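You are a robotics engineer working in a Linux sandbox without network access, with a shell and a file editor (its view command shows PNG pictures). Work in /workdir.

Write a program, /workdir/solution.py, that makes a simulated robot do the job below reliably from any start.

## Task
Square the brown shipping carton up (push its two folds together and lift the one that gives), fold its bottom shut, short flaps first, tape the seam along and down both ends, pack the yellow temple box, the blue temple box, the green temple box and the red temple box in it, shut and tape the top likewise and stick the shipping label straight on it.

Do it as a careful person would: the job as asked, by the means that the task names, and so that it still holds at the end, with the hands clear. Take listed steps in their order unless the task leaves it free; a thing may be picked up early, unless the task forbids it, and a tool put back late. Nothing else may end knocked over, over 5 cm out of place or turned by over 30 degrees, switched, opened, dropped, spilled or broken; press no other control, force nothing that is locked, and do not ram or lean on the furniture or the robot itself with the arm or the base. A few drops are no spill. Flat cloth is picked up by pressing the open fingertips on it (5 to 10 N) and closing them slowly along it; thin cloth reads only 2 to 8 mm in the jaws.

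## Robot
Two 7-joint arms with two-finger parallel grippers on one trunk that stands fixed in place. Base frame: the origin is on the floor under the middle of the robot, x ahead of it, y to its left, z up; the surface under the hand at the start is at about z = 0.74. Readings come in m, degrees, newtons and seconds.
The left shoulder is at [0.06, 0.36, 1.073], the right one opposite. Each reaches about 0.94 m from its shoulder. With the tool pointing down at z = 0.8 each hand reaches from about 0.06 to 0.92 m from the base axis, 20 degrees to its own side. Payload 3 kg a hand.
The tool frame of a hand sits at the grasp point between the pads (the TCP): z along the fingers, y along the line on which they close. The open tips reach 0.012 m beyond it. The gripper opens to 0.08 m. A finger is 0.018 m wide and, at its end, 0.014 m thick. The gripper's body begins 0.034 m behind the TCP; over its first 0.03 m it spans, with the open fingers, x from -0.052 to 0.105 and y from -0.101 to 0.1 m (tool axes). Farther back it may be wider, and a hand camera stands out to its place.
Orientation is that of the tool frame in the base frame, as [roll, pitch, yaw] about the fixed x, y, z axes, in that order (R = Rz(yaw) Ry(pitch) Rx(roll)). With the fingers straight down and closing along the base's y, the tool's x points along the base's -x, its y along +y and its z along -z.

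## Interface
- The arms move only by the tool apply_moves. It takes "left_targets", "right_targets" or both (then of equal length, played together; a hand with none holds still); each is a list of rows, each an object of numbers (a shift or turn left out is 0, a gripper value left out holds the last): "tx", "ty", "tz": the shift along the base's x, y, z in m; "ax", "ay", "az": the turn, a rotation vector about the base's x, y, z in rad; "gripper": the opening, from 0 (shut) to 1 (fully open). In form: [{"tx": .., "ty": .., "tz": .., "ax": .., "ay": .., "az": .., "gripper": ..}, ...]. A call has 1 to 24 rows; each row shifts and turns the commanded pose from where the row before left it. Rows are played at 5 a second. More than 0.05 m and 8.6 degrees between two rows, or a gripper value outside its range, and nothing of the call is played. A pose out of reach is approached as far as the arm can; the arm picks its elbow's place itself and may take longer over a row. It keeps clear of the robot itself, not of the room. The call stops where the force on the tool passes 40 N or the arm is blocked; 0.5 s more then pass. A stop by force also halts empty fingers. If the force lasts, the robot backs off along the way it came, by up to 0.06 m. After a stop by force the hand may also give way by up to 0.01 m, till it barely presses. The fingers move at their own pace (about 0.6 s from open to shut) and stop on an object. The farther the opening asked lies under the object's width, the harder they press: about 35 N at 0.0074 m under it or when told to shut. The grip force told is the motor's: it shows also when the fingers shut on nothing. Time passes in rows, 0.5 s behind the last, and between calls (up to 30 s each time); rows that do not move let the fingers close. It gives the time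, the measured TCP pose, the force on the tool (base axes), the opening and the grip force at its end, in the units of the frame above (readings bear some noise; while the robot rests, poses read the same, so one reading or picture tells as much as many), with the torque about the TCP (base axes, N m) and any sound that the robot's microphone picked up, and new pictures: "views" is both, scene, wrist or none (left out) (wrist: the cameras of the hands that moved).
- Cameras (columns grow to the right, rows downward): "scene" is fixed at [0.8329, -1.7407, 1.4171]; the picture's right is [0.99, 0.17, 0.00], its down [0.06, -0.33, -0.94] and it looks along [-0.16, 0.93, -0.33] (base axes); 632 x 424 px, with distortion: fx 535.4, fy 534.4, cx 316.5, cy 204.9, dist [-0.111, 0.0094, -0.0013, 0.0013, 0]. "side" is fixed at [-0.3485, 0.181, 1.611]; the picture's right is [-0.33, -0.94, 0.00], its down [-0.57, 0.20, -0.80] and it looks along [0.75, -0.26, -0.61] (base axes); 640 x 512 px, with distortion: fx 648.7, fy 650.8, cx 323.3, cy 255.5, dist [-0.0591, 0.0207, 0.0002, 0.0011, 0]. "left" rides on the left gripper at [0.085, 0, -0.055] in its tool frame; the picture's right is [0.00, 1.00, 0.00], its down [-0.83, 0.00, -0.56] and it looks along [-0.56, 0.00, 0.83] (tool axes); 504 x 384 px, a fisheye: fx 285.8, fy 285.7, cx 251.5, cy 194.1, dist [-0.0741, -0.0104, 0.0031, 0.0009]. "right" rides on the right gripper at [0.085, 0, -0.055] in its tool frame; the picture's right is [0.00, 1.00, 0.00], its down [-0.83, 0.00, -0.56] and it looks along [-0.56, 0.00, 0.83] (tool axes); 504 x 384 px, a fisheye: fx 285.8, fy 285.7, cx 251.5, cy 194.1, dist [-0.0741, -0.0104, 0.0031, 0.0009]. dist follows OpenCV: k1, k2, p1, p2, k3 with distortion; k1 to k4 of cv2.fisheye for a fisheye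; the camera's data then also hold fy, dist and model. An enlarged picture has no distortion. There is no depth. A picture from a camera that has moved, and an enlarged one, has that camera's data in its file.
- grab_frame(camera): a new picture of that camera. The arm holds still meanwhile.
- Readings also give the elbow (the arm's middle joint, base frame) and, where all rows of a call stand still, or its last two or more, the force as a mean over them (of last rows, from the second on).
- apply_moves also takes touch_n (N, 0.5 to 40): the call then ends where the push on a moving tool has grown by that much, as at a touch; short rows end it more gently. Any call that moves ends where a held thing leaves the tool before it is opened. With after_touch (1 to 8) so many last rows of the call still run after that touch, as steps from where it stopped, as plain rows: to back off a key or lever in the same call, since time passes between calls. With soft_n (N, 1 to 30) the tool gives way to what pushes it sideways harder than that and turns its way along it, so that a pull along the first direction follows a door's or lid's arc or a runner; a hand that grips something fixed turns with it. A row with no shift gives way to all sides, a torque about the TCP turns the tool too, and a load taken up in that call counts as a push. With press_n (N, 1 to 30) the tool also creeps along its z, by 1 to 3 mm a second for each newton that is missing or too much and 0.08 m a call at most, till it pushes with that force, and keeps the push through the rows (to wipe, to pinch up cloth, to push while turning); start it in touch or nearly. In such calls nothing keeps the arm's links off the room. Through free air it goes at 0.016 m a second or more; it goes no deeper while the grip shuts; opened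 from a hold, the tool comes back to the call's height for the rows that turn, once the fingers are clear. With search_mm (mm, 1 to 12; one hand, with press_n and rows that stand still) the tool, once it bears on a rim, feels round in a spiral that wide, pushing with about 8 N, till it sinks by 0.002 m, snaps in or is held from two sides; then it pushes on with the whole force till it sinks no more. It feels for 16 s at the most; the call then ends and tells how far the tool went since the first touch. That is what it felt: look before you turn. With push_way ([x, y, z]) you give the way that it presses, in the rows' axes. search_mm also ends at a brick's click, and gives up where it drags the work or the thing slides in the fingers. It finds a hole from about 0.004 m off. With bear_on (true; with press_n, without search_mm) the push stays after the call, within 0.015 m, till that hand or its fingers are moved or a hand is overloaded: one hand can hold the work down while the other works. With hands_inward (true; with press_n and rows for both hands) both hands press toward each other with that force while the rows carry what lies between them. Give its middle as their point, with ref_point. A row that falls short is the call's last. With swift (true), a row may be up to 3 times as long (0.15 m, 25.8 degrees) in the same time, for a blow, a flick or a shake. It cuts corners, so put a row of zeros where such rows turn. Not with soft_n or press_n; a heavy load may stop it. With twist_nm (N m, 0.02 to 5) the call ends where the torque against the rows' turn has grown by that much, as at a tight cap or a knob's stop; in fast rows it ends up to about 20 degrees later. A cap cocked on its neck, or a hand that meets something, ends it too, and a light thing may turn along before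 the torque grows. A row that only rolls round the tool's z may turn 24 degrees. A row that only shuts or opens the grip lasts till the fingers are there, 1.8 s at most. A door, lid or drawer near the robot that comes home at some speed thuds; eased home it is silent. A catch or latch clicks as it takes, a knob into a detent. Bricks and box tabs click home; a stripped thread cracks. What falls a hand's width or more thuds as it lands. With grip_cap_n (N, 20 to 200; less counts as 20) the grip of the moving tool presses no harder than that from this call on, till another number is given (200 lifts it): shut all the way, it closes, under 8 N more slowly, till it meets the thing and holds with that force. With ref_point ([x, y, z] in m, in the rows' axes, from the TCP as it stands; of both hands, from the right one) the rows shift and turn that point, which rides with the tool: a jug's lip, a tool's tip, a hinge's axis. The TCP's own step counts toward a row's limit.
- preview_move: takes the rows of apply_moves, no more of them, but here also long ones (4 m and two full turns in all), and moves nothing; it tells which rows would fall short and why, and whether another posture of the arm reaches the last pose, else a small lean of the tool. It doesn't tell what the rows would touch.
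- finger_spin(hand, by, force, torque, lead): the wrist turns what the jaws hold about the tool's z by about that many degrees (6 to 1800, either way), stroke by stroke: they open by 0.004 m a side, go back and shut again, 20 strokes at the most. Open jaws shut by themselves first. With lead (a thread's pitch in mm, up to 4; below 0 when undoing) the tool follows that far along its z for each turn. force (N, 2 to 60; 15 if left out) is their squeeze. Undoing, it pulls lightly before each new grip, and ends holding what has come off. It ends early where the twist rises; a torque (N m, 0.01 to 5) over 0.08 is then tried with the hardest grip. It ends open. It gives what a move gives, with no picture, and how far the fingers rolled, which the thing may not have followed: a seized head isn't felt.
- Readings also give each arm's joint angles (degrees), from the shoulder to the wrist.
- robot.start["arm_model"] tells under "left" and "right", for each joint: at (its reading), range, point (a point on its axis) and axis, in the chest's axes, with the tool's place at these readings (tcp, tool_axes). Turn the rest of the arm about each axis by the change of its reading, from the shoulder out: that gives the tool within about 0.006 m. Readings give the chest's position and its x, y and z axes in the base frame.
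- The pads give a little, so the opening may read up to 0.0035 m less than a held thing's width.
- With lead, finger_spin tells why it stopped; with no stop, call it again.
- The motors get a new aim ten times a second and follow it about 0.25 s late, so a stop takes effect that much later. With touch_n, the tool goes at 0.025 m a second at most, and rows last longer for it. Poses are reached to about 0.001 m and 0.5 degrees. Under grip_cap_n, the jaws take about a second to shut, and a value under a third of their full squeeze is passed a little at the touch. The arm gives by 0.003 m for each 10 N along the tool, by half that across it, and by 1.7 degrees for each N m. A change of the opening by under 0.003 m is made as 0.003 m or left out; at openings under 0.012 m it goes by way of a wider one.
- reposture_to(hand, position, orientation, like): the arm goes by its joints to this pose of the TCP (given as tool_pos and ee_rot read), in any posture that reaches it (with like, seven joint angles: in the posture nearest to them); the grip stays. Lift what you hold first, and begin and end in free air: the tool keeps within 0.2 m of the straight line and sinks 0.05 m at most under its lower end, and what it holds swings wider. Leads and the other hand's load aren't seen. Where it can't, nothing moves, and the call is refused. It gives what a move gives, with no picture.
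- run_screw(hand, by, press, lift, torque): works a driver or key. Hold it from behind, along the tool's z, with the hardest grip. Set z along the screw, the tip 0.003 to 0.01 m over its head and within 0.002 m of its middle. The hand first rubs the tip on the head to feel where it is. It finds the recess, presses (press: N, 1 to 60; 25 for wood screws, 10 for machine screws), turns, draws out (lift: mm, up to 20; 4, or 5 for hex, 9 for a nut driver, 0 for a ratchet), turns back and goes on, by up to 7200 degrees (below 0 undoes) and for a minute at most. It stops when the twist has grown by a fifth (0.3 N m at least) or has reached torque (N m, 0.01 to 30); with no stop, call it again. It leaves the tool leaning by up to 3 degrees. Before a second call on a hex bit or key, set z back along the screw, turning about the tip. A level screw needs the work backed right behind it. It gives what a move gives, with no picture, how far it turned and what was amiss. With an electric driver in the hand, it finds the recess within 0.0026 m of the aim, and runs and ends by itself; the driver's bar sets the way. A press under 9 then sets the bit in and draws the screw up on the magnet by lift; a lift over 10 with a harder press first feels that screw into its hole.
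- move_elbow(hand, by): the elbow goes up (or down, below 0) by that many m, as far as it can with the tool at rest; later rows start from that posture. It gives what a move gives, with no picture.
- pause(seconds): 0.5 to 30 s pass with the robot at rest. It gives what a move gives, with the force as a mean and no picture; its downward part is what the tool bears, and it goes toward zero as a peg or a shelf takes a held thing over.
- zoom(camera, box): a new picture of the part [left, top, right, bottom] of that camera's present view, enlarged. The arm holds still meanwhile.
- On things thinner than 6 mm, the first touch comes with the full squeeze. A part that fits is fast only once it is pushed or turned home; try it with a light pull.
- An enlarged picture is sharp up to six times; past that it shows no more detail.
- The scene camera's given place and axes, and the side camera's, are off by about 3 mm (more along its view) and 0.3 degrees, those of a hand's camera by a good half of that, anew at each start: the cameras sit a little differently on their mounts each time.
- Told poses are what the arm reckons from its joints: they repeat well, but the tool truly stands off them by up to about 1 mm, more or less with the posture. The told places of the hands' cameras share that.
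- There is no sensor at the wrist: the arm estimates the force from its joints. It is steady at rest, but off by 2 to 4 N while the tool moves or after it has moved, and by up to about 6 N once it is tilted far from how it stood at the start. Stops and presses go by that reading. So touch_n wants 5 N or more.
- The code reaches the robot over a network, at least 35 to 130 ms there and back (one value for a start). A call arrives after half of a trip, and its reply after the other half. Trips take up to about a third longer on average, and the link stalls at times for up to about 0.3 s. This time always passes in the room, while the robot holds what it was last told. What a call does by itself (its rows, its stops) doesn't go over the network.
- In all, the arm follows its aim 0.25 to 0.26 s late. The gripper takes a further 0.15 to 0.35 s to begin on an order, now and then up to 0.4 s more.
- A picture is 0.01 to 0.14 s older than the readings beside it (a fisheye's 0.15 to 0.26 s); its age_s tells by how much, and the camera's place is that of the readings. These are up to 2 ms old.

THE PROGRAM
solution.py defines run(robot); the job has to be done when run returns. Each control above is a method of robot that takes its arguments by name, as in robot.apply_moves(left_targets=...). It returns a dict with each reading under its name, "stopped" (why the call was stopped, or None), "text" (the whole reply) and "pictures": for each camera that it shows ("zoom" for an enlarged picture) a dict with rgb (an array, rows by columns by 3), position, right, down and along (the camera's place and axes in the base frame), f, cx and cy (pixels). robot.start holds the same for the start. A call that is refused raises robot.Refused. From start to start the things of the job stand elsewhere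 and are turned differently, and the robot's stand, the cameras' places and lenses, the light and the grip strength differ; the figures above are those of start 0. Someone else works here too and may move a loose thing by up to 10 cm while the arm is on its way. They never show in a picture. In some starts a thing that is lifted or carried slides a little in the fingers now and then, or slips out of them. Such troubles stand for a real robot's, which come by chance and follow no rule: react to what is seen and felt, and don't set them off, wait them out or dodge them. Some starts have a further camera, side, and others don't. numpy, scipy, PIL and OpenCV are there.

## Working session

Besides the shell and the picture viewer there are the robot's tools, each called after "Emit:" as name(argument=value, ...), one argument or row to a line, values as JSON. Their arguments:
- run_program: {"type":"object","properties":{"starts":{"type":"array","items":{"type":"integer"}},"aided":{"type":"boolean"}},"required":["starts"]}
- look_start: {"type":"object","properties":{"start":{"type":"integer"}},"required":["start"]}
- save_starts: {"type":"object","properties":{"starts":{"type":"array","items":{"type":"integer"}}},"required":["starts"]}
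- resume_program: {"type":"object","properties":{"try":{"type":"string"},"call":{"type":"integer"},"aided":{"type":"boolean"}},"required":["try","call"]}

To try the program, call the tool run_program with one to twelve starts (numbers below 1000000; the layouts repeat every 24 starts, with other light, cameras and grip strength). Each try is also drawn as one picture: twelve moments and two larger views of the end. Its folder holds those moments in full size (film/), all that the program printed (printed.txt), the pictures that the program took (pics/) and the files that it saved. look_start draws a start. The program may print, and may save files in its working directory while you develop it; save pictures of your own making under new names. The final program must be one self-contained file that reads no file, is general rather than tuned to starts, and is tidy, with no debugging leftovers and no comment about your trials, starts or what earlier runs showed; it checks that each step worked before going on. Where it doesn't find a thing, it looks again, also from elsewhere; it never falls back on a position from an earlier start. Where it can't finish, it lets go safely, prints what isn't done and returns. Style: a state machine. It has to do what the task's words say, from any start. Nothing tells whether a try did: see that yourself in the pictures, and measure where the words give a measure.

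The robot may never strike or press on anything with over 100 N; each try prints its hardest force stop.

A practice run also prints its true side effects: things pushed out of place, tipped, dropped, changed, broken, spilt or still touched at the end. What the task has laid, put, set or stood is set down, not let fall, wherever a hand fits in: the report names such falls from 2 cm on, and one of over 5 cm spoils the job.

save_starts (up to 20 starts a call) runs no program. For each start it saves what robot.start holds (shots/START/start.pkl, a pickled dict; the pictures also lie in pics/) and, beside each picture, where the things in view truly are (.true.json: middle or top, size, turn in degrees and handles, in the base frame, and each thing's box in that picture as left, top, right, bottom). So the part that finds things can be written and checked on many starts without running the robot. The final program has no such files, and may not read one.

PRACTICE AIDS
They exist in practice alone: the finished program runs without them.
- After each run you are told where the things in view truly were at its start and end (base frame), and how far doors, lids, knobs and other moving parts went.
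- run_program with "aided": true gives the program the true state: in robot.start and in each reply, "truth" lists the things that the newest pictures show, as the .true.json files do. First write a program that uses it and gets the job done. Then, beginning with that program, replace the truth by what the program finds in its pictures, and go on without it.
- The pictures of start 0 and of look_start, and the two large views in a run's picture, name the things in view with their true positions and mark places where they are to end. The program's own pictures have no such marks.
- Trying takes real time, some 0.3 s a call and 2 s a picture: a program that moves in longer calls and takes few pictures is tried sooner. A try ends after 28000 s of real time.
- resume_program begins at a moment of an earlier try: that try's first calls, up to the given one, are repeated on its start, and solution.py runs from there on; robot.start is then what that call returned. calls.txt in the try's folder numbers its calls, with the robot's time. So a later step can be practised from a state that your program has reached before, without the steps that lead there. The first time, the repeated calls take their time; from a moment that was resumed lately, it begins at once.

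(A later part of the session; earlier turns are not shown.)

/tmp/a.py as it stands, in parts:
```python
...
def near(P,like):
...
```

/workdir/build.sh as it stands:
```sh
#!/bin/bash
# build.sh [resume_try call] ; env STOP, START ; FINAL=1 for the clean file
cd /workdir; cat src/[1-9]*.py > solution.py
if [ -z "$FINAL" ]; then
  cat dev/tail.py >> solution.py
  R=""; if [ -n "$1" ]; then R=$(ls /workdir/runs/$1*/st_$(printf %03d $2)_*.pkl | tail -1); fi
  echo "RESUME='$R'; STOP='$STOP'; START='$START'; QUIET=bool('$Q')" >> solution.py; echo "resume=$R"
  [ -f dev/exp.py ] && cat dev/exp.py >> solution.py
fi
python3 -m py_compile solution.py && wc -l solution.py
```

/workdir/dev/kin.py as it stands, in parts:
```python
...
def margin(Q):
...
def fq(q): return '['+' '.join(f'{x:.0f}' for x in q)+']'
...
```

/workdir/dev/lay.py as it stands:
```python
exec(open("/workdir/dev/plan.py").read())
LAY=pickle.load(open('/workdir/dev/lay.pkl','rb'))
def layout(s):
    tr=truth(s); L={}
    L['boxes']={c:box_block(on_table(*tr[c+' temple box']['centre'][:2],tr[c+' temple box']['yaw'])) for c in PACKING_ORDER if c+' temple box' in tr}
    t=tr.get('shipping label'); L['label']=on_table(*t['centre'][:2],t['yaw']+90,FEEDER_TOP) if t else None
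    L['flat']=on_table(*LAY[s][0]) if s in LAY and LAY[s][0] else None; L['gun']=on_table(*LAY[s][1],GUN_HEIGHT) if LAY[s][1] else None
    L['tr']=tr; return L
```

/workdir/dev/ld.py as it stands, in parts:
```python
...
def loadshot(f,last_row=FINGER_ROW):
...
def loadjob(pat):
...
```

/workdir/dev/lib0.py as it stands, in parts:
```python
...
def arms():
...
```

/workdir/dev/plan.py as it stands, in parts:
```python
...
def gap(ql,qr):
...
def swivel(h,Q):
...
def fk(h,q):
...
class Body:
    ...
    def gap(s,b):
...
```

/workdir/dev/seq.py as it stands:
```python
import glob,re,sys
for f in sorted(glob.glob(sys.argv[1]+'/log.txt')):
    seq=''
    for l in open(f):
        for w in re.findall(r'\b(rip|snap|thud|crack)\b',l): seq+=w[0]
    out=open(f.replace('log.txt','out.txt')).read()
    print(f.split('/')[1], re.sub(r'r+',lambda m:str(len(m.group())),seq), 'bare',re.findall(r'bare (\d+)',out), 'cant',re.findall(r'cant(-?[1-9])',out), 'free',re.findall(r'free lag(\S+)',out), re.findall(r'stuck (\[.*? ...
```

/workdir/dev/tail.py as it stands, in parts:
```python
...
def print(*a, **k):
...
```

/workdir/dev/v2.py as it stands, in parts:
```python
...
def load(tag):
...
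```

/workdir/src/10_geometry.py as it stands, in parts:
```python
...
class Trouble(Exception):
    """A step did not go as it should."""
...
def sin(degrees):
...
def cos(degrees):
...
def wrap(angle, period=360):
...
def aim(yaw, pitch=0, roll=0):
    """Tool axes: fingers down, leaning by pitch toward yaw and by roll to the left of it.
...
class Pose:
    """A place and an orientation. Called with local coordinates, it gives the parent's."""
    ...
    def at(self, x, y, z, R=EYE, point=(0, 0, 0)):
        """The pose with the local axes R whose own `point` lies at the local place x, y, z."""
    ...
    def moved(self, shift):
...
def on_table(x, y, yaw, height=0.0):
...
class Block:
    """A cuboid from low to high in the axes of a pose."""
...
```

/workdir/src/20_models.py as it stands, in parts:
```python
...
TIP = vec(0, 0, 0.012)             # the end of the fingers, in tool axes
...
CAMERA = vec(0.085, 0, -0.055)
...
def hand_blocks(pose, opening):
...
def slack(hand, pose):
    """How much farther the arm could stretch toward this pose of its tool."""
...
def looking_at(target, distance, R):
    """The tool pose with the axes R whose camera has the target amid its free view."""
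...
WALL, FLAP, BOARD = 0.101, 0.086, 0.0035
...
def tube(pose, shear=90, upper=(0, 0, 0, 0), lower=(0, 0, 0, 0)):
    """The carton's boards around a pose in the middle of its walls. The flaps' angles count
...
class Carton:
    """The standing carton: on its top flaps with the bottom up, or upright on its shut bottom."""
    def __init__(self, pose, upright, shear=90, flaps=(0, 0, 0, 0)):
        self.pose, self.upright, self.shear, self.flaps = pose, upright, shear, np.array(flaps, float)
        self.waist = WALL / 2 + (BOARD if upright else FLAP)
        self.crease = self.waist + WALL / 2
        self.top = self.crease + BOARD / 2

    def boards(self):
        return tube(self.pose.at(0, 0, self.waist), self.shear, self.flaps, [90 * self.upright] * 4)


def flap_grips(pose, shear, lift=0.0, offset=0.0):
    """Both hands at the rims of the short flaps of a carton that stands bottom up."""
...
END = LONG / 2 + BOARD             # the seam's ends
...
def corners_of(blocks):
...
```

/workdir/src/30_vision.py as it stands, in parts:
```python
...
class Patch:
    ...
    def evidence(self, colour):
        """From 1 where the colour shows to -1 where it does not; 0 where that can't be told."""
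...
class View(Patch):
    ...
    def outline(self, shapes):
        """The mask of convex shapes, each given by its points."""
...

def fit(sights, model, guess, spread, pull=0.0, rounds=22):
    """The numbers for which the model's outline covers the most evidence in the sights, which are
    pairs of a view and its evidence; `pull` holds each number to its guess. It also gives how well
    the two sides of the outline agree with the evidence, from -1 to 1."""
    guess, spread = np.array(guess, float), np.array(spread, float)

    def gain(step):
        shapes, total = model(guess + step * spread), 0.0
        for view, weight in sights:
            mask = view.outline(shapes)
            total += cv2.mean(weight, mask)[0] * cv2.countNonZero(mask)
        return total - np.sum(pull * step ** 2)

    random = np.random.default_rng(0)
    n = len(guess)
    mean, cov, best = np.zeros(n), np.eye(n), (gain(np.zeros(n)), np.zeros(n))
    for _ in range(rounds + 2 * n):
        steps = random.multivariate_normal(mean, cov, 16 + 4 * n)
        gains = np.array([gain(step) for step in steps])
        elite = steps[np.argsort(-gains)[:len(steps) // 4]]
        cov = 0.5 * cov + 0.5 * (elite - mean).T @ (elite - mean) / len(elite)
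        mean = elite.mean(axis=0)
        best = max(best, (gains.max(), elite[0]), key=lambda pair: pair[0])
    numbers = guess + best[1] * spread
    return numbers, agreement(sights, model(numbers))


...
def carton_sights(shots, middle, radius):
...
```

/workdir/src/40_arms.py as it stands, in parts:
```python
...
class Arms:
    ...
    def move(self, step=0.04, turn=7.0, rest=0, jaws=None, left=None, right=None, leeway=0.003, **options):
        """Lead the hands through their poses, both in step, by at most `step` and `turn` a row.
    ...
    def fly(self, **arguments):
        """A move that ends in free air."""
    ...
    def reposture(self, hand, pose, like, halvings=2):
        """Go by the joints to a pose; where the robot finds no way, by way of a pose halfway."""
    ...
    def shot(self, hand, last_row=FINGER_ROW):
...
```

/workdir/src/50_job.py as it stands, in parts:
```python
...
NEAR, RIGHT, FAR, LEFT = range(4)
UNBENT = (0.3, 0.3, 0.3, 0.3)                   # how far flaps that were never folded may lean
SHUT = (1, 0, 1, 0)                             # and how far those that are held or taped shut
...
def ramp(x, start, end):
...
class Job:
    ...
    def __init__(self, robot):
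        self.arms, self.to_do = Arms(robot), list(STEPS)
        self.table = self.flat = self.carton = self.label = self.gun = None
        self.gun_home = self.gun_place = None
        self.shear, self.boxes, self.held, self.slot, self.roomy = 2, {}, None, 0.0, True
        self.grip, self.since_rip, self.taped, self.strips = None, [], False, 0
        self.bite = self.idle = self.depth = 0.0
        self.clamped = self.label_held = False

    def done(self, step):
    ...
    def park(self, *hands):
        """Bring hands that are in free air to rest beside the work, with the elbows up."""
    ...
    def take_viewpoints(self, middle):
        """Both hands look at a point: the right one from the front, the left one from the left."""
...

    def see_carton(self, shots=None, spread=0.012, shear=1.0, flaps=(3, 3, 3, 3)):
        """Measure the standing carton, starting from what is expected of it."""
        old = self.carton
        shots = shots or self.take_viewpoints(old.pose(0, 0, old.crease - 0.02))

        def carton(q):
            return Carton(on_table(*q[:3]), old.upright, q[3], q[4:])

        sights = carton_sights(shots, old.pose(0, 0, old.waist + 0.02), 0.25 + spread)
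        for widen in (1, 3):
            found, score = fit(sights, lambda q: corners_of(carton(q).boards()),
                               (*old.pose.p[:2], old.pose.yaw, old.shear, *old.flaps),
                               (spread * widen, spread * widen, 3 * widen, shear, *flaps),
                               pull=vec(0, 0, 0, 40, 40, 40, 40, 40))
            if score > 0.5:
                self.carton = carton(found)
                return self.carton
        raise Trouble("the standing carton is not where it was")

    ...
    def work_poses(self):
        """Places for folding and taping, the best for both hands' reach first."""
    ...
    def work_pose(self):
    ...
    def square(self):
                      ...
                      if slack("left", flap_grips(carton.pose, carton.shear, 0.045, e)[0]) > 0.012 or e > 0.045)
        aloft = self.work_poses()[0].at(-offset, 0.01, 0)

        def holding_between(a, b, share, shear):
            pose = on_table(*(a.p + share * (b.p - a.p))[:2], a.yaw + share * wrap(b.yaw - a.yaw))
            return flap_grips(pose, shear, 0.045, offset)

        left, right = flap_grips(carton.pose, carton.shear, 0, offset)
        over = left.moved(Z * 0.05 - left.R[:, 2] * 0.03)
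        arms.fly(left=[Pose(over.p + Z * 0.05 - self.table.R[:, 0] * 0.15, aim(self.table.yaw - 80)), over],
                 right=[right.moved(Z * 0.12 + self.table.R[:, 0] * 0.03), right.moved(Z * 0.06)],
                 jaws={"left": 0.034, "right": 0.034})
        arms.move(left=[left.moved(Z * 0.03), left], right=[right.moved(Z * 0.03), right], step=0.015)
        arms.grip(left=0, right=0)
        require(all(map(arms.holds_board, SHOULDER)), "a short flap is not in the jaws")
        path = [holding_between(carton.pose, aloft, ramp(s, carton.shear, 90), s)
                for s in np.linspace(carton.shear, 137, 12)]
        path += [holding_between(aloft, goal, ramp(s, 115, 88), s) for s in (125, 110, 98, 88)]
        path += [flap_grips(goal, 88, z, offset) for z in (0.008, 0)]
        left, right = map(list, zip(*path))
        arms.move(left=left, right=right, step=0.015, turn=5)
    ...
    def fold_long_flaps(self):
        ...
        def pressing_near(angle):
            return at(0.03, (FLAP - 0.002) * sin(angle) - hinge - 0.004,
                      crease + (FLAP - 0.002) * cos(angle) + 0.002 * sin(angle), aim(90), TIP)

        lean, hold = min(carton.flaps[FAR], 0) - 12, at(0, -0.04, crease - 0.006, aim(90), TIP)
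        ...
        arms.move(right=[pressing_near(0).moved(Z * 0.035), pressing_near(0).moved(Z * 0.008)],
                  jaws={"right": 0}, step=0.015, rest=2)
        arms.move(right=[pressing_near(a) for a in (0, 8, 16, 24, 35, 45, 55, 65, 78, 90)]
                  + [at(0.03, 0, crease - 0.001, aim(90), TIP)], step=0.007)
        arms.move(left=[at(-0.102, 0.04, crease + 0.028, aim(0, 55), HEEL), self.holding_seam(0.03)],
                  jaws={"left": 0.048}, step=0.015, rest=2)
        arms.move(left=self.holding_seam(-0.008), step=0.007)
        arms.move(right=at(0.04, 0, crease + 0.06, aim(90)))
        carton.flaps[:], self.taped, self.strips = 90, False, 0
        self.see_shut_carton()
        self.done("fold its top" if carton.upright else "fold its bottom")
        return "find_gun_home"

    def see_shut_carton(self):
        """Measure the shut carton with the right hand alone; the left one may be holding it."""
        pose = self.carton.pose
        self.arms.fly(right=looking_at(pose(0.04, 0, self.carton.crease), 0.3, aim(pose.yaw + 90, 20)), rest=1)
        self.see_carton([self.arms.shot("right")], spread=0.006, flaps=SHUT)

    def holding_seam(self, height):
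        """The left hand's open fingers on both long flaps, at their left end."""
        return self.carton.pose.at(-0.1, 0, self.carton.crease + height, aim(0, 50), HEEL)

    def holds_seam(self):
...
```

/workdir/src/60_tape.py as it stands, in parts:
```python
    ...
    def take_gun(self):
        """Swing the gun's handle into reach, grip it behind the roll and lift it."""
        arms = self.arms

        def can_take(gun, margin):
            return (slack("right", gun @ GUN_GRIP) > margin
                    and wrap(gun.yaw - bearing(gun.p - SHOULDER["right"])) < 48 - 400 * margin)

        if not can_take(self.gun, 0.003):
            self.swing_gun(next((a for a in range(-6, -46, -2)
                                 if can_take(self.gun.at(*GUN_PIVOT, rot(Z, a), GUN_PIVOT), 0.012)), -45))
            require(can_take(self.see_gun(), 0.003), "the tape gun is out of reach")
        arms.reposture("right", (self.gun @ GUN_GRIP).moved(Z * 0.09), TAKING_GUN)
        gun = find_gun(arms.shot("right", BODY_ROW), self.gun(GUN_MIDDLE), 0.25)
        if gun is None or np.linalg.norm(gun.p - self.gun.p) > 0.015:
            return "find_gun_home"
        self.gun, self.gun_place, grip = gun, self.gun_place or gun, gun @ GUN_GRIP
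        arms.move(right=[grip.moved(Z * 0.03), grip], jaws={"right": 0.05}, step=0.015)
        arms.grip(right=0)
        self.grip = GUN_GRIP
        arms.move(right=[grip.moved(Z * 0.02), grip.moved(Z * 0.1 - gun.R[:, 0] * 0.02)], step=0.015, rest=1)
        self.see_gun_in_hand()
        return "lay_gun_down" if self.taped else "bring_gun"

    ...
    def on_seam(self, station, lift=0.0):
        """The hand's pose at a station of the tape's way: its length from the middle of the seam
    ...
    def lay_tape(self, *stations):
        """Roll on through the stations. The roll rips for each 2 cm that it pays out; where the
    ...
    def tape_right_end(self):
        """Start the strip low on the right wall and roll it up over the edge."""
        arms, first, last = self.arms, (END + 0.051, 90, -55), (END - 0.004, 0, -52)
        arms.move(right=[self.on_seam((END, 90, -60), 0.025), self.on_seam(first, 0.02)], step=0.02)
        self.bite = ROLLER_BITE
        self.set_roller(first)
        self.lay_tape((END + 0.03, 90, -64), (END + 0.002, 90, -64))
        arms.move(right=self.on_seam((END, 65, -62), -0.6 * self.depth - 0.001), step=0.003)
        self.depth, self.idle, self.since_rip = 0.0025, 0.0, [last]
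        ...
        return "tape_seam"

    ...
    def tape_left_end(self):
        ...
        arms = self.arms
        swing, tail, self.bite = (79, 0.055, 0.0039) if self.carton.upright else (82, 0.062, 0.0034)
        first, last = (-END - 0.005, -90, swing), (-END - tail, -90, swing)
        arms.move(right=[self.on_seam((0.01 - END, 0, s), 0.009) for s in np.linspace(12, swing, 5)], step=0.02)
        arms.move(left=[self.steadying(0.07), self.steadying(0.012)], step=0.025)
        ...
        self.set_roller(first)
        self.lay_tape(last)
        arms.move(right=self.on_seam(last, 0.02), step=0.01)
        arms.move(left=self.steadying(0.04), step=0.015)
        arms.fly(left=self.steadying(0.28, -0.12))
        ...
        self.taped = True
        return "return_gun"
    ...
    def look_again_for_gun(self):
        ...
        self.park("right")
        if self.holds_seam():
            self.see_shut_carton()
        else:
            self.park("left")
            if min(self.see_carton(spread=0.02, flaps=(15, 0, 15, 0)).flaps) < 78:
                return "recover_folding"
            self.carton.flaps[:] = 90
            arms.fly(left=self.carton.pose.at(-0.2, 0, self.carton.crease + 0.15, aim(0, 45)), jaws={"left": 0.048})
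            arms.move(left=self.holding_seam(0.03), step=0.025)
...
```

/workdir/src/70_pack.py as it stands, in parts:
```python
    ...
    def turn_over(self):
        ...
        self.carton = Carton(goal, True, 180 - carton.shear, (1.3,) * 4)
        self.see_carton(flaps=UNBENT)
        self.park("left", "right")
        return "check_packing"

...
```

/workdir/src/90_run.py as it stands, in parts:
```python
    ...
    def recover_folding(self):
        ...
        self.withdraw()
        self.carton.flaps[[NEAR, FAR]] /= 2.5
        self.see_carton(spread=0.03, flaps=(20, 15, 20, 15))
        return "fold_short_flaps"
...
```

```bash
cd /workdir; python3 dev/seq.py 'runs/080*' | cut -c1-200; python3 dev/mos.py /tmp/m.png 4 330 runs/080_start44/fit_402_* runs/080_start36/fit_352_* runs/080_start35/fit_366_* runs/080_start37/fit_351_*; grep -n -B3 -A6 "TROUBLE square" runs/080_start47/out.txt | cut -c1-150; sed -n '38,41p;54,56p' runs/080_start47/log.txt | cut -c1-420
```

```text
080_start35 18s18s1s2s1s bare ['0', '0'] cant ['2'] free ['-0.6', '0.0', '0.9', '0.6', '0.7'] ['[15 42] -0.4']
080_start36 18s1s bare ['0'] cant ['2', '-2', '4', '-4', '2', '-2', '4', '-4', '2', '-2', '4', '-4', '2', '-2', '4', '-4', '2', '-2', '4', '-4', '2', '-2', '4', '-4'] free ['-0.0', '-0.4', '0.8', '0.1
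080_start37 18s18s1s2s1s bare ['0', '0'] cant ['2'] free ['-0.2', '1.1', '-0.0', '0.6', '1.0'] ['[15 43] -0.4']
080_start44 18st1s bare ['0'] cant ['2', '-2', '4', '-4', '2', '-2', '4', '-4', '2', '-2', '4', '-4', '2', '-2', '4', '-4'] free ['0.4', '2.6', '0.2', '0.9', '-0.7', '-0.9', '-1.1', '-0.9', '-0.1', '-
080_start46 19s bare ['0'] cant ['2', '-2', '4', '-4', '2', '-2', '4', '-4', '2', '-2', '4', '-4', '2', '-2', '4', '-4', '2', '-2', '4', '-4'] free ['-0.1', '-1.1', '0.7', '0.6', '0.6', '0.5', '0.7', 
080_start47 18s18s1s bare ['0', '0'] cant [] free ['-0.6', '0.8', '0.4', '-1.6'] ['[14 44] 0.6']
5-19 stand_up t=38 real=47
6-  35 see d[1 -2] y-30.9 sh39 fl[-0 0 0 0] s0.76 err[-2 -2] -0.1 Lw39 
7-35 square t=66 real=77
8:41 TROUBLE square a pose is out of reach ['square:954', 'move:664']
9-  41  Fb-2 Lb4 Lw39 Rb-4  l[-113 8 294] F[2 -0 -2] w3 e0 r[114 -7 308] F[0 -1 -2] w3 e0
10-41 recover_erecting t=81 real=91
11-  52 see d[0 1] y-30.9 sh38 fl[-2 0 -0 -0] s0.79 err[-2 -1] -0.1 Lw38 
12-52 square t=102 real=118
13:56 TROUBLE square a pose is out of reach ['square:946', 'move:664']
14-  56  Lw38  l[-139 7 336] F[-0 0 -1] w34 e0 r[116 -8 316] F[1 -2 3] w34 e0
15-56 recover_erecting t=115 real=128
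16-  65 see d[0 0] y-31.0 sh38 fl[-2 -0 0 -0] s0.79 err[-3 -0] 0.0 Lw38 
17-65 square t=131 real=153
18-  78 see d[1 -1] y-58.8 sh87 fl[-2 0 -0 -0] s0.70 err[-1 -1] -0.2 Lw88 
19-78 fold_short_flaps t=163 real=193
38 apply_moves t=77.0 l[532 -229 1084] F[1 -2 -3] w33.8 q[48 35 10 70 -24 70 -107] r[732 -361 1064] F[-0 -0 2] w33.1 q[-21 18 22 100 -6 53 -5]   left hand out of reach, approached as far as the arm can: row 20 (row 20: the arm would meet the other arm; short by 0.006 m and 2.0 degrees) | Lw39  cart[-68 30] -0.1
39 apply_moves t=78.8 l[546 -230 1004] F[2 -2 -2] w33.8 q[50 39 6 75 -24 60 -107] r[733 -360 1004] F[-0 1 1] w33.1 q[-19 22 21 104 -9 46 -3]    | Lw39  cart[-68 30] -0.1
40 apply_moves t=80.0 l[546 -230 1004] F[1 -2 -2] w3.0 q[50 39 6 75 -24 60 -107] r[733 -360 1004] F[0 0 1] w3.0 q[-19 22 21 104 -9 46 -3]    | Lw39  cart[-67 30] -0.1
41 apply_moves t=81.3 l[547 -231 1034] F[2 -1 -2] w3.0 q[50 37 6 73 -23 62 -108] r[733 -360 1048] F[-0 -2 -2] w3.0 q[-20 19 22 101 -7 52 -4]   left hand out of reach, approached as far as the arm can: row 3 (row 3: the arm would meet the other arm; short by 0.015 m and 0.0 degrees) | Fb-2 Lb4 Lw39 Rb-4  cart[-64 27] -0.1
54 grab_frame t=None     | Lw38  cart[-69 32] -0.1
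55 apply_moves t=113.7 l[519 -228 1092] F[2 -1 -2] w34.2 q[40 36 23 69 -29 74 -98] r[738 -378 1071] F[-1 0 1] w34.2 q[-12 18 11 98 -2 55 -7]   left hand out of reach, approached as far as the arm can: row 19 (row 19: the arm would meet the other arm; short by 0.01 m and 3.0 degrees) | Lw38  cart[-69 32] -0.1
56 apply_moves t=115.2 l[527 -233 1076] F[0 0 -1] w34.2 q[40 37 23 69 -30 72 -100] r[737 -377 1056] F[-0 -2 3] w34.2 q[-24 20 25 99 -8 54 -4]   left hand out of reach, approached as far as the arm can: row 2 (row 2: the arm would meet the other arm; short by 0.009 m and 1.0 degrees) | Lw38  cart[-69 32] -0.1
```

View /tmp/m.png

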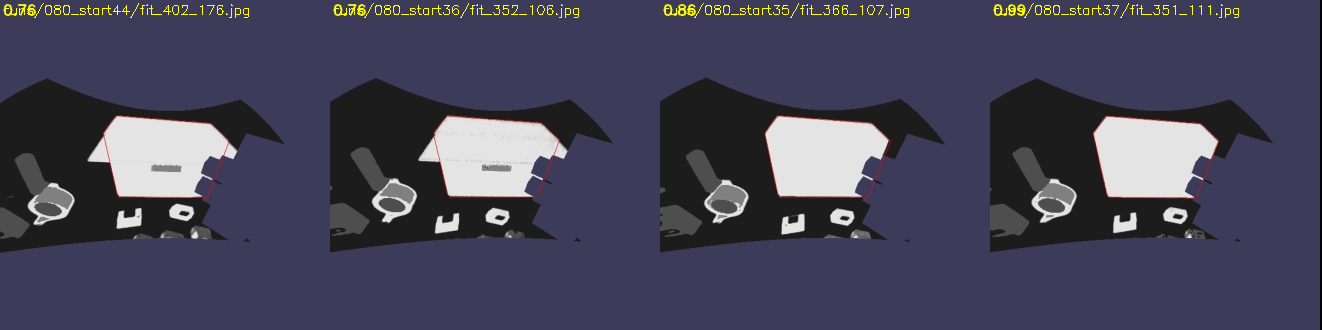

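```bash
cd /workdir; sed -n 40,90p dev/kin.py; cat > dev/s2.py <<'E'
exec(open('/workdir/dev/lay.py').read())
exec(open('/workdir/dev/ld.py').read())
import re
def qs(run,n):
    l=open(f'runs/{run}/log.txt').read().splitlines()[n-1]; return [np.array(x.split(),float) for x in re.findall(r'q\[([^\]]*)\]',l)]
for run,n in (('080_start47',38),('080_start47',39),('080_start47',41),('080_start47',55),('080_start47',56),('079_start20',38),('079_start20',39),('080_start44',39),('080_start35',39)):
    try: ql,qr=qs(run,n)
    except ValueError: print(run,n,'-'); continue
    a,b=Body('left',ql,0.034),Body('right',qr,0.034); pr=fk('right',qr)
    o=f'{run} {n} gap {a.gap(b)*1000:.0f} sw {swivel("right",qr[None])[0]:.0f} |'
    for like in ((-45,30,45,100,-20,55,-8),(-65,40,70,100,-35,60,-10),(-75,55,80,100,-50,65,-10)):
        q=near('right',pr,np.array(like)); o+=f' {a.gap(Body("right",q,0.034))*1000:.0f} {fq(q)} sw{swivel("right",q[None])[0]:.0f}'
    print(o)
E
python3 dev/s2.py
```

```text
            Q=np.degrees(Q[ok]); out.append(Q[((Q>LO)&(Q<HI)).all(1)])
    return np.vstack(out)
def margin(Q):
    m=np.minimum(Q-LO,HI-Q); m[...,3]=np.minimum(m[...,3],Q[...,3]-45); return m.min(-1)
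def dense(W,step=0.03,ang=6):
    out=[W[0]]
    for (p,R),(q,S) in zip(W[:-1],W[1:]):
        rv=Rot.from_matrix(S@R.T).as_rotvec(); k=int(max(1,np.ceil(np.linalg.norm(q-p)/step),np.ceil(np.degrees(np.linalg.norm(rv))/ang)))
        out+=[(p+(q-p)*i/k,Rot.from_rotvec(rv*i/k).as_matrix()@R) for i in range(1,k+1)]
    return out
def best_path(h,W,jump=18,q0=None,score=None):
    "max-min joint margin along a path"
    D=dense(W); back=[]; QS=[]
    for k,(p,R) in enumerate(D):
        Q=iks(h,p,R); Q=Q[np.abs(Q[:,0])<110]
        if k==0 and q0 is not None and len(Q): Q=Q[[np.abs(Q-q0).sum(1).argmin()]]
        if not len(Q): return -1,f'unreachable {k}/{len(D)}'
        m=margin(Q) if score is None else score(Q,k/len(D))
        if k==0: v=m; c=np.zeros(len(Q))
        else:
            d=np.abs(Q[:,None]-QS[-1][None]).max(2)
            t=np.where(d<jump,np.minimum(v[None],m[:,None]),-99); cc=c[None]+d**2*1e-4
            i=(t-cc).argmax(1); r=np.arange(len(Q)); v=t[r,i]; c=cc[r,i]; back.append(i)
            if v.max()<-90: return -1,f'broken {k}/{len(D)}'
        QS.append(Q)
    i=(v-c).argmax(); m=v[i]; P=[QS[-1][i]]
    for k in range(len(D)-2,-1,-1): i=back[k][i]; P.append(QS[k][i])
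    return m,A(P[::-1])
def track(h,W,q0):
    "nearest-posture tracking, like a local controller"
    q=A(q0); P=[]
    for p,R in dense(W,0.015,3):
        Q=iks(h,p,R,n=660)
        if not len(Q): return -1,A(P)
        d=((Q-q)**2).sum(1); i=d.argmin()
        if P and d[i]>35**2: return -2,A(P)
        q=Q[i]; P.append(q)
    return margin(A(P)).min(),A(P)
def fq(q): return '['+' '.join(f'{x:.0f}' for x in q)+']'
def wrist_axes(h,q):
    "wrist centre, forearm direction, joint-6 axis (as in the unmirrored right arm)"
    P=chain(h,q)[0][0]; q=np.radians(np.atleast_2d(A(q))); R=(Rzs(q[:,0])@Rys(q[:,1])@Rzs(q[:,2])@Rys(q[:,3])@Rzs(q[:,4]))[0]
    if h=='left': R=MIR@R@MIR
    return P[4],R[:,2],R[:,1]
080_start47 38 gap -14 sw 7 | 7 [-42 23 46 100 -18 55 2] sw17 17 [-57 35 67 98 -36 60 12] sw33 17 [-61 44 77 97 -48 66 18] sw46
080_start47 39 gap -15 sw 8 | 0 [-38 27 43 103 -23 48 5] sw18 17 [-52 38 62 102 -40 54 15] sw34 25 [-59 50 75 100 -55 63 22] sw49
080_start47 41 gap -11 sw 7 | 2 [-40 24 45 101 -19 54 3] sw17 19 [-55 35 66 99 -37 59 13] sw33 26 [-60 45 76 98 -49 66 19] sw46
080_start47 55 gap -13 sw 4 | 15 [-42 24 47 97 -19 57 3] sw18 20 [-56 35 66 96 -35 62 12] sw33 22 [-61 45 77 95 -47 68 18] sw46
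080_start47 56 gap -8 sw 9 | 9 [-40 24 45 99 -19 56 2] sw18 15 [-56 36 66 97 -36 61 12] sw34 16 [-60 46 77 96 -49 67 18] sw47
079_start20 38 gap 9 sw 15 | 12 [-45 23 46 96 -16 58 -8] sw18 30 [-60 35 68 95 -34 64 2] sw34 32 [-65 47 80 93 -49 71 9] sw50
079_start20 39 gap -13 sw 15 | -8 [-47 25 46 101 -19 53 -6] sw18 13 [-61 36 66 99 -36 58 4] sw34 26 [-66 48 78 98 -51 66 11] sw49
080_start44 39 -
080_start35 39 gap -2 sw 7 | 15 [-32 33 40 91 -26 54 11] sw21 27 [-44 42 58 90 -42 60 19] sw36 33 [-49 51 70 89 -54 66 24] sw48
```

```bash
cd /workdir; cat > dev/s3.py <<'E'
exec(open('/workdir/dev/lay.py').read())
exec(open('/workdir/dev/ld.py').read())
import re
for run in ('080_start47','080_start44','080_start36','080_start37','079_start3','075_start9','075_start6','075_start1'):
    j=loadjob(sorted(glob.glob(f'runs/{run}/st_*_square.pkl'))[0]); carton,goal=j.carton,j.work_pose(); carton.shear=40
    offset = next(e for e in np.arange(0, 0.06, 0.01) if slack("left", flap_grips(carton.pose, carton.shear, 0.045, e)[0]) > 0.012 or e > 0.045)
    aloft = j.work_poses()[0].at(-offset, 0.01, 0)
    def hb(a,b,share,shear):
        pose = on_table(*(a.p + share * (b.p - a.p))[:2], a.yaw + share * wrap(b.yaw - a.yaw)); return flap_grips(pose, shear, 0.045, offset)
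    path=[flap_grips(carton.pose,40,z,offset) for z in (0.08,0)]+[hb(carton.pose, aloft, ramp(s, 40, 90), s) for s in np.linspace(40,137,12)]+[hb(aloft, goal, ramp(s, 115, 88), s) for s in (125,110,98,88)]+[flap_grips(goal,88,0,offset)]
    o=f'{run} off {offset}'
    for like in ((-20,19,22,100,-6,53,-5),(-60,45,77,98,-49,66,15)):
        ql,qr=np.array((48,35,10,70,-24,70,-107.)),np.array(like,float); g=[];m=[]
        for l,r in path:
            try: ql,qr=near('left',l,ql),near('right',r,qr)
            except Exception: g.append(999); continue
            g.append(round(1000*Body('left',ql,0.003).gap(Body('right',qr,0.003)))); m.append(kin.margin(qr[None])[0])
        o+=f'\n    {g} m{min(m):.0f} end{fq(qr)}'
    print(o)
E
python3 dev/s3.py
```

```text
080_start47 off 0.0
    [-21, -11, -16, -8, -2, 4, 11, 17, 11, 2, -2, -2, -1, -3, 0, -3, 3, 15, 18] m50 end[-30 7 29 124 3 41 -33]
    [22, 23, 23, 25, 36, 30, 35, 40, 41, 36, 38, 56, 55, 58, 54, 37, 39, 41, 41] m40 end[-80 49 89 120 -54 60 4]
080_start44 off 0.0
    [-31, -22, -26, -12, -5, 0, 7, 16, 11, 2, -2, -2, -1, -3, 1, -1, 5, 17, 20] m49 end[-41 7 40 125 1 41 -31]
    [17, 21, 18, 23, 32, 30, 35, 40, 41, 36, 38, 52, 51, 54, 51, 37, 39, 41, 41] m46 end[-81 44 87 121 -50 56 2]
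080_start36 off 0.0
    [-8, -3, -6, 0, 7, 14, 21, 23, 22, 14, 11, 8, 4, 3, 5, 10, 17, 24, 25] m41 end[-23 12 25 117 -1 43 -26]
    [23, 23, 23, 26, 38, 30, 35, 40, 41, 36, 38, 59, 59, 62, 58, 37, 39, 41, 41] m39 end[-70 48 83 113 -53 60 6]
080_start37 off 0.0
    [-4, 4, 0, 1, 2, 5, 6, 9, 6, -6, -17, -23, -24, -20, -24, -17, -1, 14, 2] m45 end[63 6 -70 129 17 42 -46]
    [26, 28, 27, 33, 44, 30, 35, 40, 41, 36, 38, 54, 53, 56, 53, 37, 39, 41, 41] m39 end[-89 54 93 125 -58 63 3]
079_start3 off 0.0
    [18, 21, 19, 22, 26, 27, 27, 26, 25, 19, 16, 10, 6, 7, 8, 17, 21, 26, 28] m51 end[-28 13 31 117 -3 43 -24]
    [31, 35, 33, 40, 51, 30, 35, 40, 41, 36, 38, 57, 57, 60, 56, 37, 39, 41, 41] m44 end[-69 45 81 114 -50 58 5]
075_start9 off 0.0
    [23, 24, 24, 24, 28, 26, 24, 21, 13, 4, 0, 1, -1, -2, 1, -1, 5, 17, 20] m50 end[-39 7 38 124 1 41 -31]
    [42, 49, 46, 51, 53, 30, 35, 40, 41, 36, 38, 56, 55, 58, 54, 37, 39, 41, 41] m42 end[-80 48 88 120 -53 59 4]
075_start6 off 0.04
    [10, 14, 11, 14, 18, 21, 22, 22, 17, 6, 0, -2, -1, -4, 0, -3, 0, 8, 9] m45 end[-5 15 -1 111 8 46 -40]
    [26, 28, 27, 34, 47, 30, 35, 40, 41, 36, 38, 60, 63, 66, 64, 37, 39, 41, 41] m38 end[-73 57 85 107 -59 67 0]
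075_start1 off 0.0
    [15, 17, 16, 17, 16, 14, 11, 11, 1, -9, -13, -8, -1, -1, -2, -11, -1, 11, 19] m49 end[-71 13 64 124 -8 42 -32]
    [30, 34, 32, 37, 47, 30, 35, 40, 41, 36, 38, 50, 49, 52, 49, 37, 39, 41, 41] m42 end[-87 49 89 120 -53 60 -3]
```

```bash
cd /workdir; for s in 35 37 47; do grep -n "lay -17\|bear -\|free" runs/080_start$s/out.txt | tail -8 | cut -c1-130; echo; done; grep -n "TROUBLE pick_box" -B8 runs/080_start47/out.txt | cut -c1-170; sed -n '236,240p' runs/080_start47/log.txt | cut -c1-200
```

```text
131:    421 free lag0.6 F-0.6 cant0
133:    426 bear -128 lag4.3 F2.9 d7.9
134:    427 bear -145 lag4.2 F4.8 d7.9
135:    428 bear -162 lag4.5 F3.9 d7.9
136:    431 free lag0.7 F0.5 cant2
138:    436 bear -145 lag4.6 F3.3 d7.5
139:    437 bear -162 lag4.6 F6.9 d7.5
140:  423-438 lay -178..-178 depth7.5 w21.8 q[2 50 55 139 -144 104 66] cart[-1 3] 0.3 rrrsrsrrsr

124:    407 free lag0.6 F1.0 cant0
126:    411 bear -128 lag4.4 F7.6 d5.0
127:    412 bear -145 lag4.5 F7.8 d5.0
128:    413 bear -162 lag4.6 F6.6 d5.0
129:    416 free lag1.0 F1.2 cant2
131:    420 bear -145 lag4.8 F10.4 d5.0
132:    421 bear -162 lag4.7 F7.7 d5.0
133:  409-422 lay -178..-178 depth5.0 w21.9 q[2 42 57 153 -137 109 76] cart[-2 1] 0.3 rrrsrsrrsr

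52:    183 bear -157 lag3.3 F7.0 d4.2
53:    184 bear -171 lag3.5 F5.8 d4.2
141:    443 free lag0.4 F-2.1 cant0
158:    487 free lag-1.6 F1.5 cant0
160:    491 bear -128 lag3.2 F9.0 d5.0
161:    493 bear -145 lag3.7 F11.5 d6.3
162:    494 bear -162 lag3.4 F12.4 d6.3
163:  489-495 lay -178..-178 depth6.3 w22.0 q[1 46 55 145 -141 106 71] cart[-1 1] 0.4 rrrsr

62-  211 see d[-0 1] y-56.0 sh87 fl[90 90 89 90] s0.86 err[0 -0] -0.0 Kb90 Fb90 Lb90 Lw88 Rb90 
63-  228 see d[2 7] y-79.3 sh91 fl[1 1 1 1] s0.78 err[-2 -1] 0.3 Kb90 Lw88 Rb90 
64-230 check_packing t=482 real=529
65-  232 see d[-1 0] y-79.2 sh91 fl[1 1 1 1] s0.79 err[-1 -1] 0.2 Kb90 Fb90 Lw88 Rb90 
66-  232 inside  | true 
67-232 pick_box t=484 real=538
68-  234 boxes y[-0 0]-1 b[0 -3]-0 g[-1 -0]-0 r[-1 4]1
69-  236 boxes y[-0 1]-0 b[0 -3]-0 g[-2 1]0
70:240 TROUBLE pick_box the yellow box is not in the jaws ['pick_box:1505', 'require:731']
236 grab_frame t=None     | Kb90 Fb90 Lb90 Lw88  cart[-3 -1] 0.2
237 apply_moves t=499.7 r[425 -156 797] F[0 -4 -0] w53.6 q[9 16 18 147 -18 25 -3]    | Kb90 Fb90 Lb90 Lw88 Rb90  cart[-3 -1] 0.2
238 apply_moves t=501.5 r[426 -156 767] F[1 1 2] w53.6 q[11 22 15 145 -23 22 1]    | Kb90 Fb90 Lb90 Lw88 Rb90  cart[-3 -1] 0.2
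239 apply_moves t=502.9 r[426 -156 768] F[1 1 2] w0.0 q[11 22 15 145 -23 22 1]    | Kb90 Fb90 Lb90 Lw88 Rb90  cart[-3 -1] 0.2
240 apply_moves t=504.4 r[425 -156 818] F[0 -1 0] w0.0 q[8 13 20 148 -15 28 -5]    | Kb90 Fb90 Lb90 Lw88 Rb90  cart[-3 -1] 0.2
```

```bash
cd /workdir; python3 - <<'E'
p='src/30_vision.py'; s=open(p).read()
old=s[s.index("def fit(sights"):s.index("    random = np.random.default_rng(0)")]
new='''def cover(sights, shapes):
    """How much evidence the shapes' outline covers in the sights: pairs of a view and its evidence."""
    masks = [view.outline(shapes) for view, _ in sights]
    return sum(cv2.mean(weight, mask)[0] * cv2.countNonZero(mask) for (_, weight), mask in zip(sights, masks))


def fit(sights, model, guess, spread, pull=0.0, rounds=22):
    """The numbers for which the model's outline covers the most evidence; `pull` holds each number
    to its guess. It also gives how well the outline's two sides agree with the evidence, from -1 to 1."""
    guess, spread = np.array(guess, float), np.array(spread, float)

    def gain(step):
        return cover(sights, model(guess + step * spread)) - np.sum(pull * step ** 2)

'''
s=s.replace(old,new); open(p,'w').write(s)
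p='src/20_models.py'; s=open(p).read()
s=s.replace("(BOARD if upright else FLAP)","(BOARD / 2 if upright else FLAP)"); open(p,'w').write(s)
E
cat > dev/s4.py <<'E'
exec(open('/workdir/dev/ld.py').read())
def pic_near(run,want,cam,k):
    fs=[f for f in sorted(glob.glob(f'runs/{run}/pics/*_{cam}.json')) if np.linalg.norm(np.array(json.load(open(f))['position'])-want)<0.015]
    return fs[k][:-5]+'.png'
rng=np.random.default_rng(0)
for run in ('080_start44','080_start36','080_start46','080_start35','080_start37','080_start47','079_start5','079_start8'):
  for k,st in enumerate(sorted(glob.glob(f'runs/{run}/st_*_find_gun_home.pkl'))[:2]):
    j=loadjob(st); c=j.carton; c=Carton(c.pose,c.upright,c.shear,c.flaps)
    want=looking_at(c.pose(0.04,0,c.crease),0.3,aim(c.pose.yaw+90,20))(CAMERA)
    sh=loadshot(pic_near(run,want,'right',0)); sh.hiding=corners_of([Block(b.pose,b.low-.008,b.high+.008) for b in hand_blocks(j.arms.pose('left'),0.048)])
    si=carton_sights([sh],c.pose(0,0,c.waist+0.02),0.26); o=f'{run} up{int(c.upright)}'
    for flap in (NEAR,FAR):
        R=[]
        for d in [(0,0)]+list(rng.normal(0,0.005,(6,2))):
            def cv(a):
                f=np.full(4,90.); f[flap]=a; return cover(si,corners_of(Carton(c.pose.at(*d,0),c.upright,c.shear,f).boards()))
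            R.append([cv(a)-cv(90) for a in (0,25,50,70)])
        R=np.array(R); o+=f' | {R[0].astype(int)} max{R.max(0).astype(int)}'
    print(o)
E
python3 dev/s4.py
```

```text
080_start44 up0 | [-1134 -1007  -507   -92] max[-864 -688 -235   -5] | [-4609 -2716   -94  -101] max[-4219 -2476    36    72]
080_start44 up1 | [ 992  -50 -217  -88] max[1098  253   64  127] | [-4296 -3138  -166   -54] max[-3994 -2629   -70    11]
080_start36 up0 | [-1203 -1102  -569  -119] max[-605 -421  -80  -35] | [-4551 -3038   -81  -105] max[-3778 -1967    39   -70]
080_start36 up1 | [ 851  -86 -229  -88] max[851 172  -9  21] | [-5119 -3752  -143   -52] max[-4963 -3505   -10    29]
080_start46 up0 | [-1301 -1180  -614  -157] max[-860 -628 -198  -43] | [-4446 -2845  -140  -138] max[-4070 -2613   -72    53]
080_start46 up1 | [ 710 -189 -250  -85] max[710  76 121 170] | [-4745 -3568  -196   -70] max[-4162 -3180  -192    30]
080_start35 up0 | [-1235 -1091  -541  -103] max[-472 -239   32    7] | [-3389 -2323  -100  -120] max[-2528 -1140     0    18]
080_start35 up1 | [-1256 -1199  -684  -219] max[-411 -215   75  119] | [-4909 -3951  -176   -77] max[-4404 -3619    44    31]
080_start37 up0 | [-1050  -931  -438   -67] max[-314 -115   59   -9] | [-4396 -2870   -95   -83] max[-3846 -2336    23    -6]
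080_start37 up1 | [-1297 -1228  -712  -245] max[-708 -636 -261    3] | [-4750 -3669   -64   -34] max[-3795 -2923    70    41]
080_start47 up0 | [-1191 -1050  -492   -92] max[-765 -631 -220    0] | [-5359 -3131  -146   -91] max[-5049 -2901   103    24]
080_start47 up1 | [-1244 -1182  -671  -209] max[-675 -479  -72  106] | [-4254 -2689  -142   -55] max[-3612 -2215    26    51]
079_start5 up0 | [-1212 -1070  -516   -93] max[-607 -402  -32  -23] | [-4595 -3042  -116  -118] max[-3138  -966   -54   -78]
079_start5 up1 | [-1252 -1191  -685  -224] max[-700 -568 -141   79] | [-5337 -4077  -223   -57] max[-5079 -3759   -23   -48]
079_start8 up0 | [-909 -804 -343  -17] max[-470 -294   -8   36] | [-4289 -2747   -60   -84] max[-3854 -2323    85    57]
079_start8 up1 | [-1304 -1239  -735  -236] max[-578 -449  -76  101] | [-5021 -3956   -71   -32] max[-4339 -3289    34    46]
```

```bash
cd /workdir; python3 - <<'E'
p='src/50_job.py'; s=open(p).read()
old=s[s.index("    def see_carton(self"):s.index("        for widen in (1, 3):")]
new='''    def see_carton(self, shots=None, spread=0.012, shear=1.0, flaps=(3, 3, 3, 3), doubt=False):
        """Measure the standing carton, starting from what is expected of it. In doubt, its long
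        flaps may stand quite otherwise."""
        old = self.carton
        shots = shots or self.take_viewpoints(old.pose(0, 0, old.crease - 0.02))

        def carton(q):
            return Carton(on_table(*q[:3]), old.upright, q[3], q[4:])

        sights = carton_sights(shots, old.pose(0, 0, old.waist + 0.02), 0.25 + spread)
        for flap in (NEAR, FAR) * doubt:
            old.flaps[flap] = max((0, 25, 50, 90), key=lambda angle: cover(sights, corners_of(old.folded(flap, angle).boards()))
                                  - 3 * abs(angle - old.flaps[flap]))
'''
s=s.replace(old,new)
s=s.replace('''        over = left.moved(Z * 0.05 - left.R[:, 2] * 0.03)
        arms.fly(left=[Pose(over.p + Z * 0.05 - self.table.R[:, 0] * 0.15, aim(self.table.yaw - 80)), over],
                 right=[right.moved(Z * 0.12 + self.table.R[:, 0] * 0.03), right.moved(Z * 0.06)],
                 jaws={"left": 0.034, "right": 0.034})
''','''        over, high = left.moved(Z * 0.05 - left.R[:, 2] * 0.03), right.moved(Z * 0.12 + self.table.R[:, 0] * 0.03)
        arms.reposture("right", high, (-60, 45, 77, 98, -49, 66, 15))      # the elbow makes way for the left wrist
        arms.fly(left=[Pose(over.p + Z * 0.05 - self.table.R[:, 0] * 0.15, aim(self.table.yaw - 80)), over],
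                 right=[high, right.moved(Z * 0.06)], jaws={"left": 0.034, "right": 0.034})
''')
s=s.replace('''        arms = self.arms
        for side, flap in ((1, RIGHT), (-1, LEFT)):''','''        arms = self.arms
        self.park("left", "right")
        for side, flap in ((1, RIGHT), (-1, LEFT)):''')
s=s.replace('''            return at(0.03, (FLAP - 0.002) * sin(angle) - hinge - 0.004,
                      crease + (FLAP - 0.002) * cos(angle) + 0.002 * sin(angle), aim(90), TIP)
''','''            reach = FLAP - self.rim_press
            return at(0.03, reach * sin(angle) - hinge - 0.004, crease + reach * cos(angle) + 0.002 * sin(angle), aim(90), TIP)
''')
s=s.replace('''        carton.flaps[:], self.taped, self.strips = 90, False, 0
        self.see_shut_carton()
        self.done(''','''        carton.flaps[:], self.taped, self.strips = 90, False, 0
        if not self.looks_shut():
            self.rim_press = min(self.rim_press + 0.001, 0.005)
            raise Trouble("a long flap is not down")
        self.done(''')
old=s[s.index("    def see_shut_carton(self):"):s.index("    def holding_seam")]
new='''    def looks_shut(self):
        """Measure the carton with the right hand alone, while the left one holds its seam."""
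        pose = self.carton.pose
        self.arms.fly(right=looking_at(pose(0.04, 0, self.carton.crease), 0.3, aim(pose.yaw + 90, 20)), rest=1)
        return min(self.see_carton([self.arms.shot("right")], spread=0.006, flaps=SHUT, doubt=True).flaps) > 78

'''
s=s.replace(old,new)
s=s.replace("        self.bite = self.idle = self.depth = 0.0\n","        self.bite = self.idle = self.depth = 0.0\n        self.rim_press = 0.0025\n")
open(p,'w').write(s)

p='src/20_models.py'; s=open(p).read()
s=s.replace('''    def boards(self):
        return tube(''','''    def folded(self, flap, angle):
        return Carton(self.pose, self.upright, self.shear, np.where(np.arange(4) == flap, angle, self.flaps))

    def boards(self):
        return tube(''')
open(p,'w').write(s)

p='src/70_pack.py'; s=open(p).read()
s=s.replace('''        self.see_carton(flaps=UNBENT)
        self.park("left", "right")
        return "fold_short_flaps"''','''        self.see_carton(flaps=UNBENT)
        return "fold_short_flaps"''')
open(p,'w').write(s)

p='src/90_run.py'; s=open(p).read()
s=s.replace('''        self.carton.flaps[[NEAR, FAR]] /= 2.5
        self.see_carton(spread=0.03, flaps=(20, 15, 20, 15))''','''        self.see_carton(spread=0.03, flaps=(10, 15, 10, 15), doubt=True)''')
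open(p,'w').write(s)

p='src/60_tape.py'; s=open(p).read()
s=s.replace("(END + 0.051, 90, -55)","(END + 0.048, 90, -55)")
s=s.replace('''        swing, tail, self.bite = (79, 0.055, 0.0039) if self.carton.upright else (82, 0.062, 0.0034)
        first, last = (-END - 0.005, -90, swing), (-END - tail, -90, swing)
''','''        swing, tail, self.bite = (79, 0.05, 0.0039) if self.carton.upright else (82, 0.062, 0.0034)
        first, low, last = [(-END - down, -90, swing) for down in (0.005, tail - 0.007, tail)]
''')
s=s.replace('''        self.lay_tape(last)
        arms.move(right=self.on_seam(last, 0.02), step=0.01)
''','''        self.lay_tape(low)
        arms.move(right=self.on_seam(last, -self.depth), step=0.004, rest=1)
        arms.move(right=self.on_seam(last, 0.02), step=0.01)
''')
old=s[s.index("        if self.holds_seam():\n            self.see_shut_carton()"):s.index("            self.carton.flaps[:] = 90\n")]
new='''        if self.holds_seam():
            if not self.looks_shut():
                return "recover_folding"
        else:
            self.park("left")
            if min(self.see_carton(spread=0.02, flaps=(8, 0, 8, 0), doubt=True).flaps) < 78:
                return "recover_folding"
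'''
s=s.replace(old,new)
open(p,'w').write(s)
E
grep -n "see_shut_carton" src/* dev/tail.py; for s in 35 37 47; do for n in $(grep " tape_left_end t" runs/080_start$s/out.txt | cut -d' ' -f1); do sed -n "$((n+3))p" runs/080_start$s/log.txt | cut -c1-70; done;  for n in $(grep " fold_long_flaps t" runs/080_start$s/out.txt | cut -d' ' -f1); do sed -n "$((n+3))p;$((n+5))p;$((n+11))p" runs/080_start$s/log.txt | cut -c1-60; done; done
```

```text
142 apply_moves t=281.7 l[641 -144 944] F[-4 2 14] w0.0 q[39 42 -4 79 
419 apply_moves t=850.7 l[649 -147 860] F[-4 2 13] w0.0 q[35 54 1 71 3
71 apply_moves t=148.2 r[589 -251 934] F[0 2 2] w79.7 q[-17 
73 apply_moves t=154.3 l[598 -119 943] F[1 -2 5] w0.0 q[51 3
79 apply_moves t=168.9 l[565 -144 943] F[-0 0 17] w47.5 q[54
355 apply_moves t=726.4 r[587 -249 851] F[0 0 2] w79.9 q[-1 
357 apply_moves t=732.6 l[607 -117 860] F[-1 -0 5] w0.0 q[35
363 apply_moves t=747.1 l[572 -139 859] F[-1 2 12] w48.5 q[4
140 apply_moves t=290.2 l[587 -211 944] F[-2 4 19] w0.0 q[44 42 -1 80 
405 apply_moves t=858.4 l[587 -212 860] F[-3 5 16] w0.0 q[40 52 5 76 3
71 apply_moves t=155.9 r[537 -324 933] F[-1 0 2] w79.5 q[-29
73 apply_moves t=162.2 l[542 -190 943] F[0 1 9] w0.0 q[68 34
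79 apply_moves t=176.8 l[510 -216 943] F[0 4 15] w48.2 q[68 
340 apply_moves t=731.0 r[523 -313 851] F[-1 -3 4] w79.9 q[-
342 apply_moves t=737.5 l[542 -181 860] F[-1 3 8] w0.0 q[45 
348 apply_moves t=752.2 l[507 -203 859] F[1 4 16] w48.3 q[50
175 apply_moves t=358.2 l[619 -178 944] F[-4 1 16] w0.0 q[37 43 3 78 3
485 apply_moves t=1012.5 l[619 -178 860] F[-9 3 17] w0.0 q[38 52 3 74 
101 apply_moves t=218.2 r[558 -288 932] F[-3 -1 6] w80.2 q[-
103 apply_moves t=224.5 l[570 -154 943] F[-2 -6 7] w0.0 q[51
109 apply_moves t=239.4 l[537 -179 943] F[-1 -5 15] w47.5 q[
418 apply_moves t=884.5 r[556 -281 851] F[-2 -2 4] w79.4 q[-
420 apply_moves t=890.8 l[575 -150 860] F[-2 -5 7] w0.0 q[41
426 apply_moves t=905.6 l[540 -172 859] F[-1 -2 16] w47.9 q[
```

```bash
cd /workdir; Q=1 ./build.sh; rm -rf hist/src_081; cp -r src hist/src_081
```

```text
resume=
2057 solution.py
```

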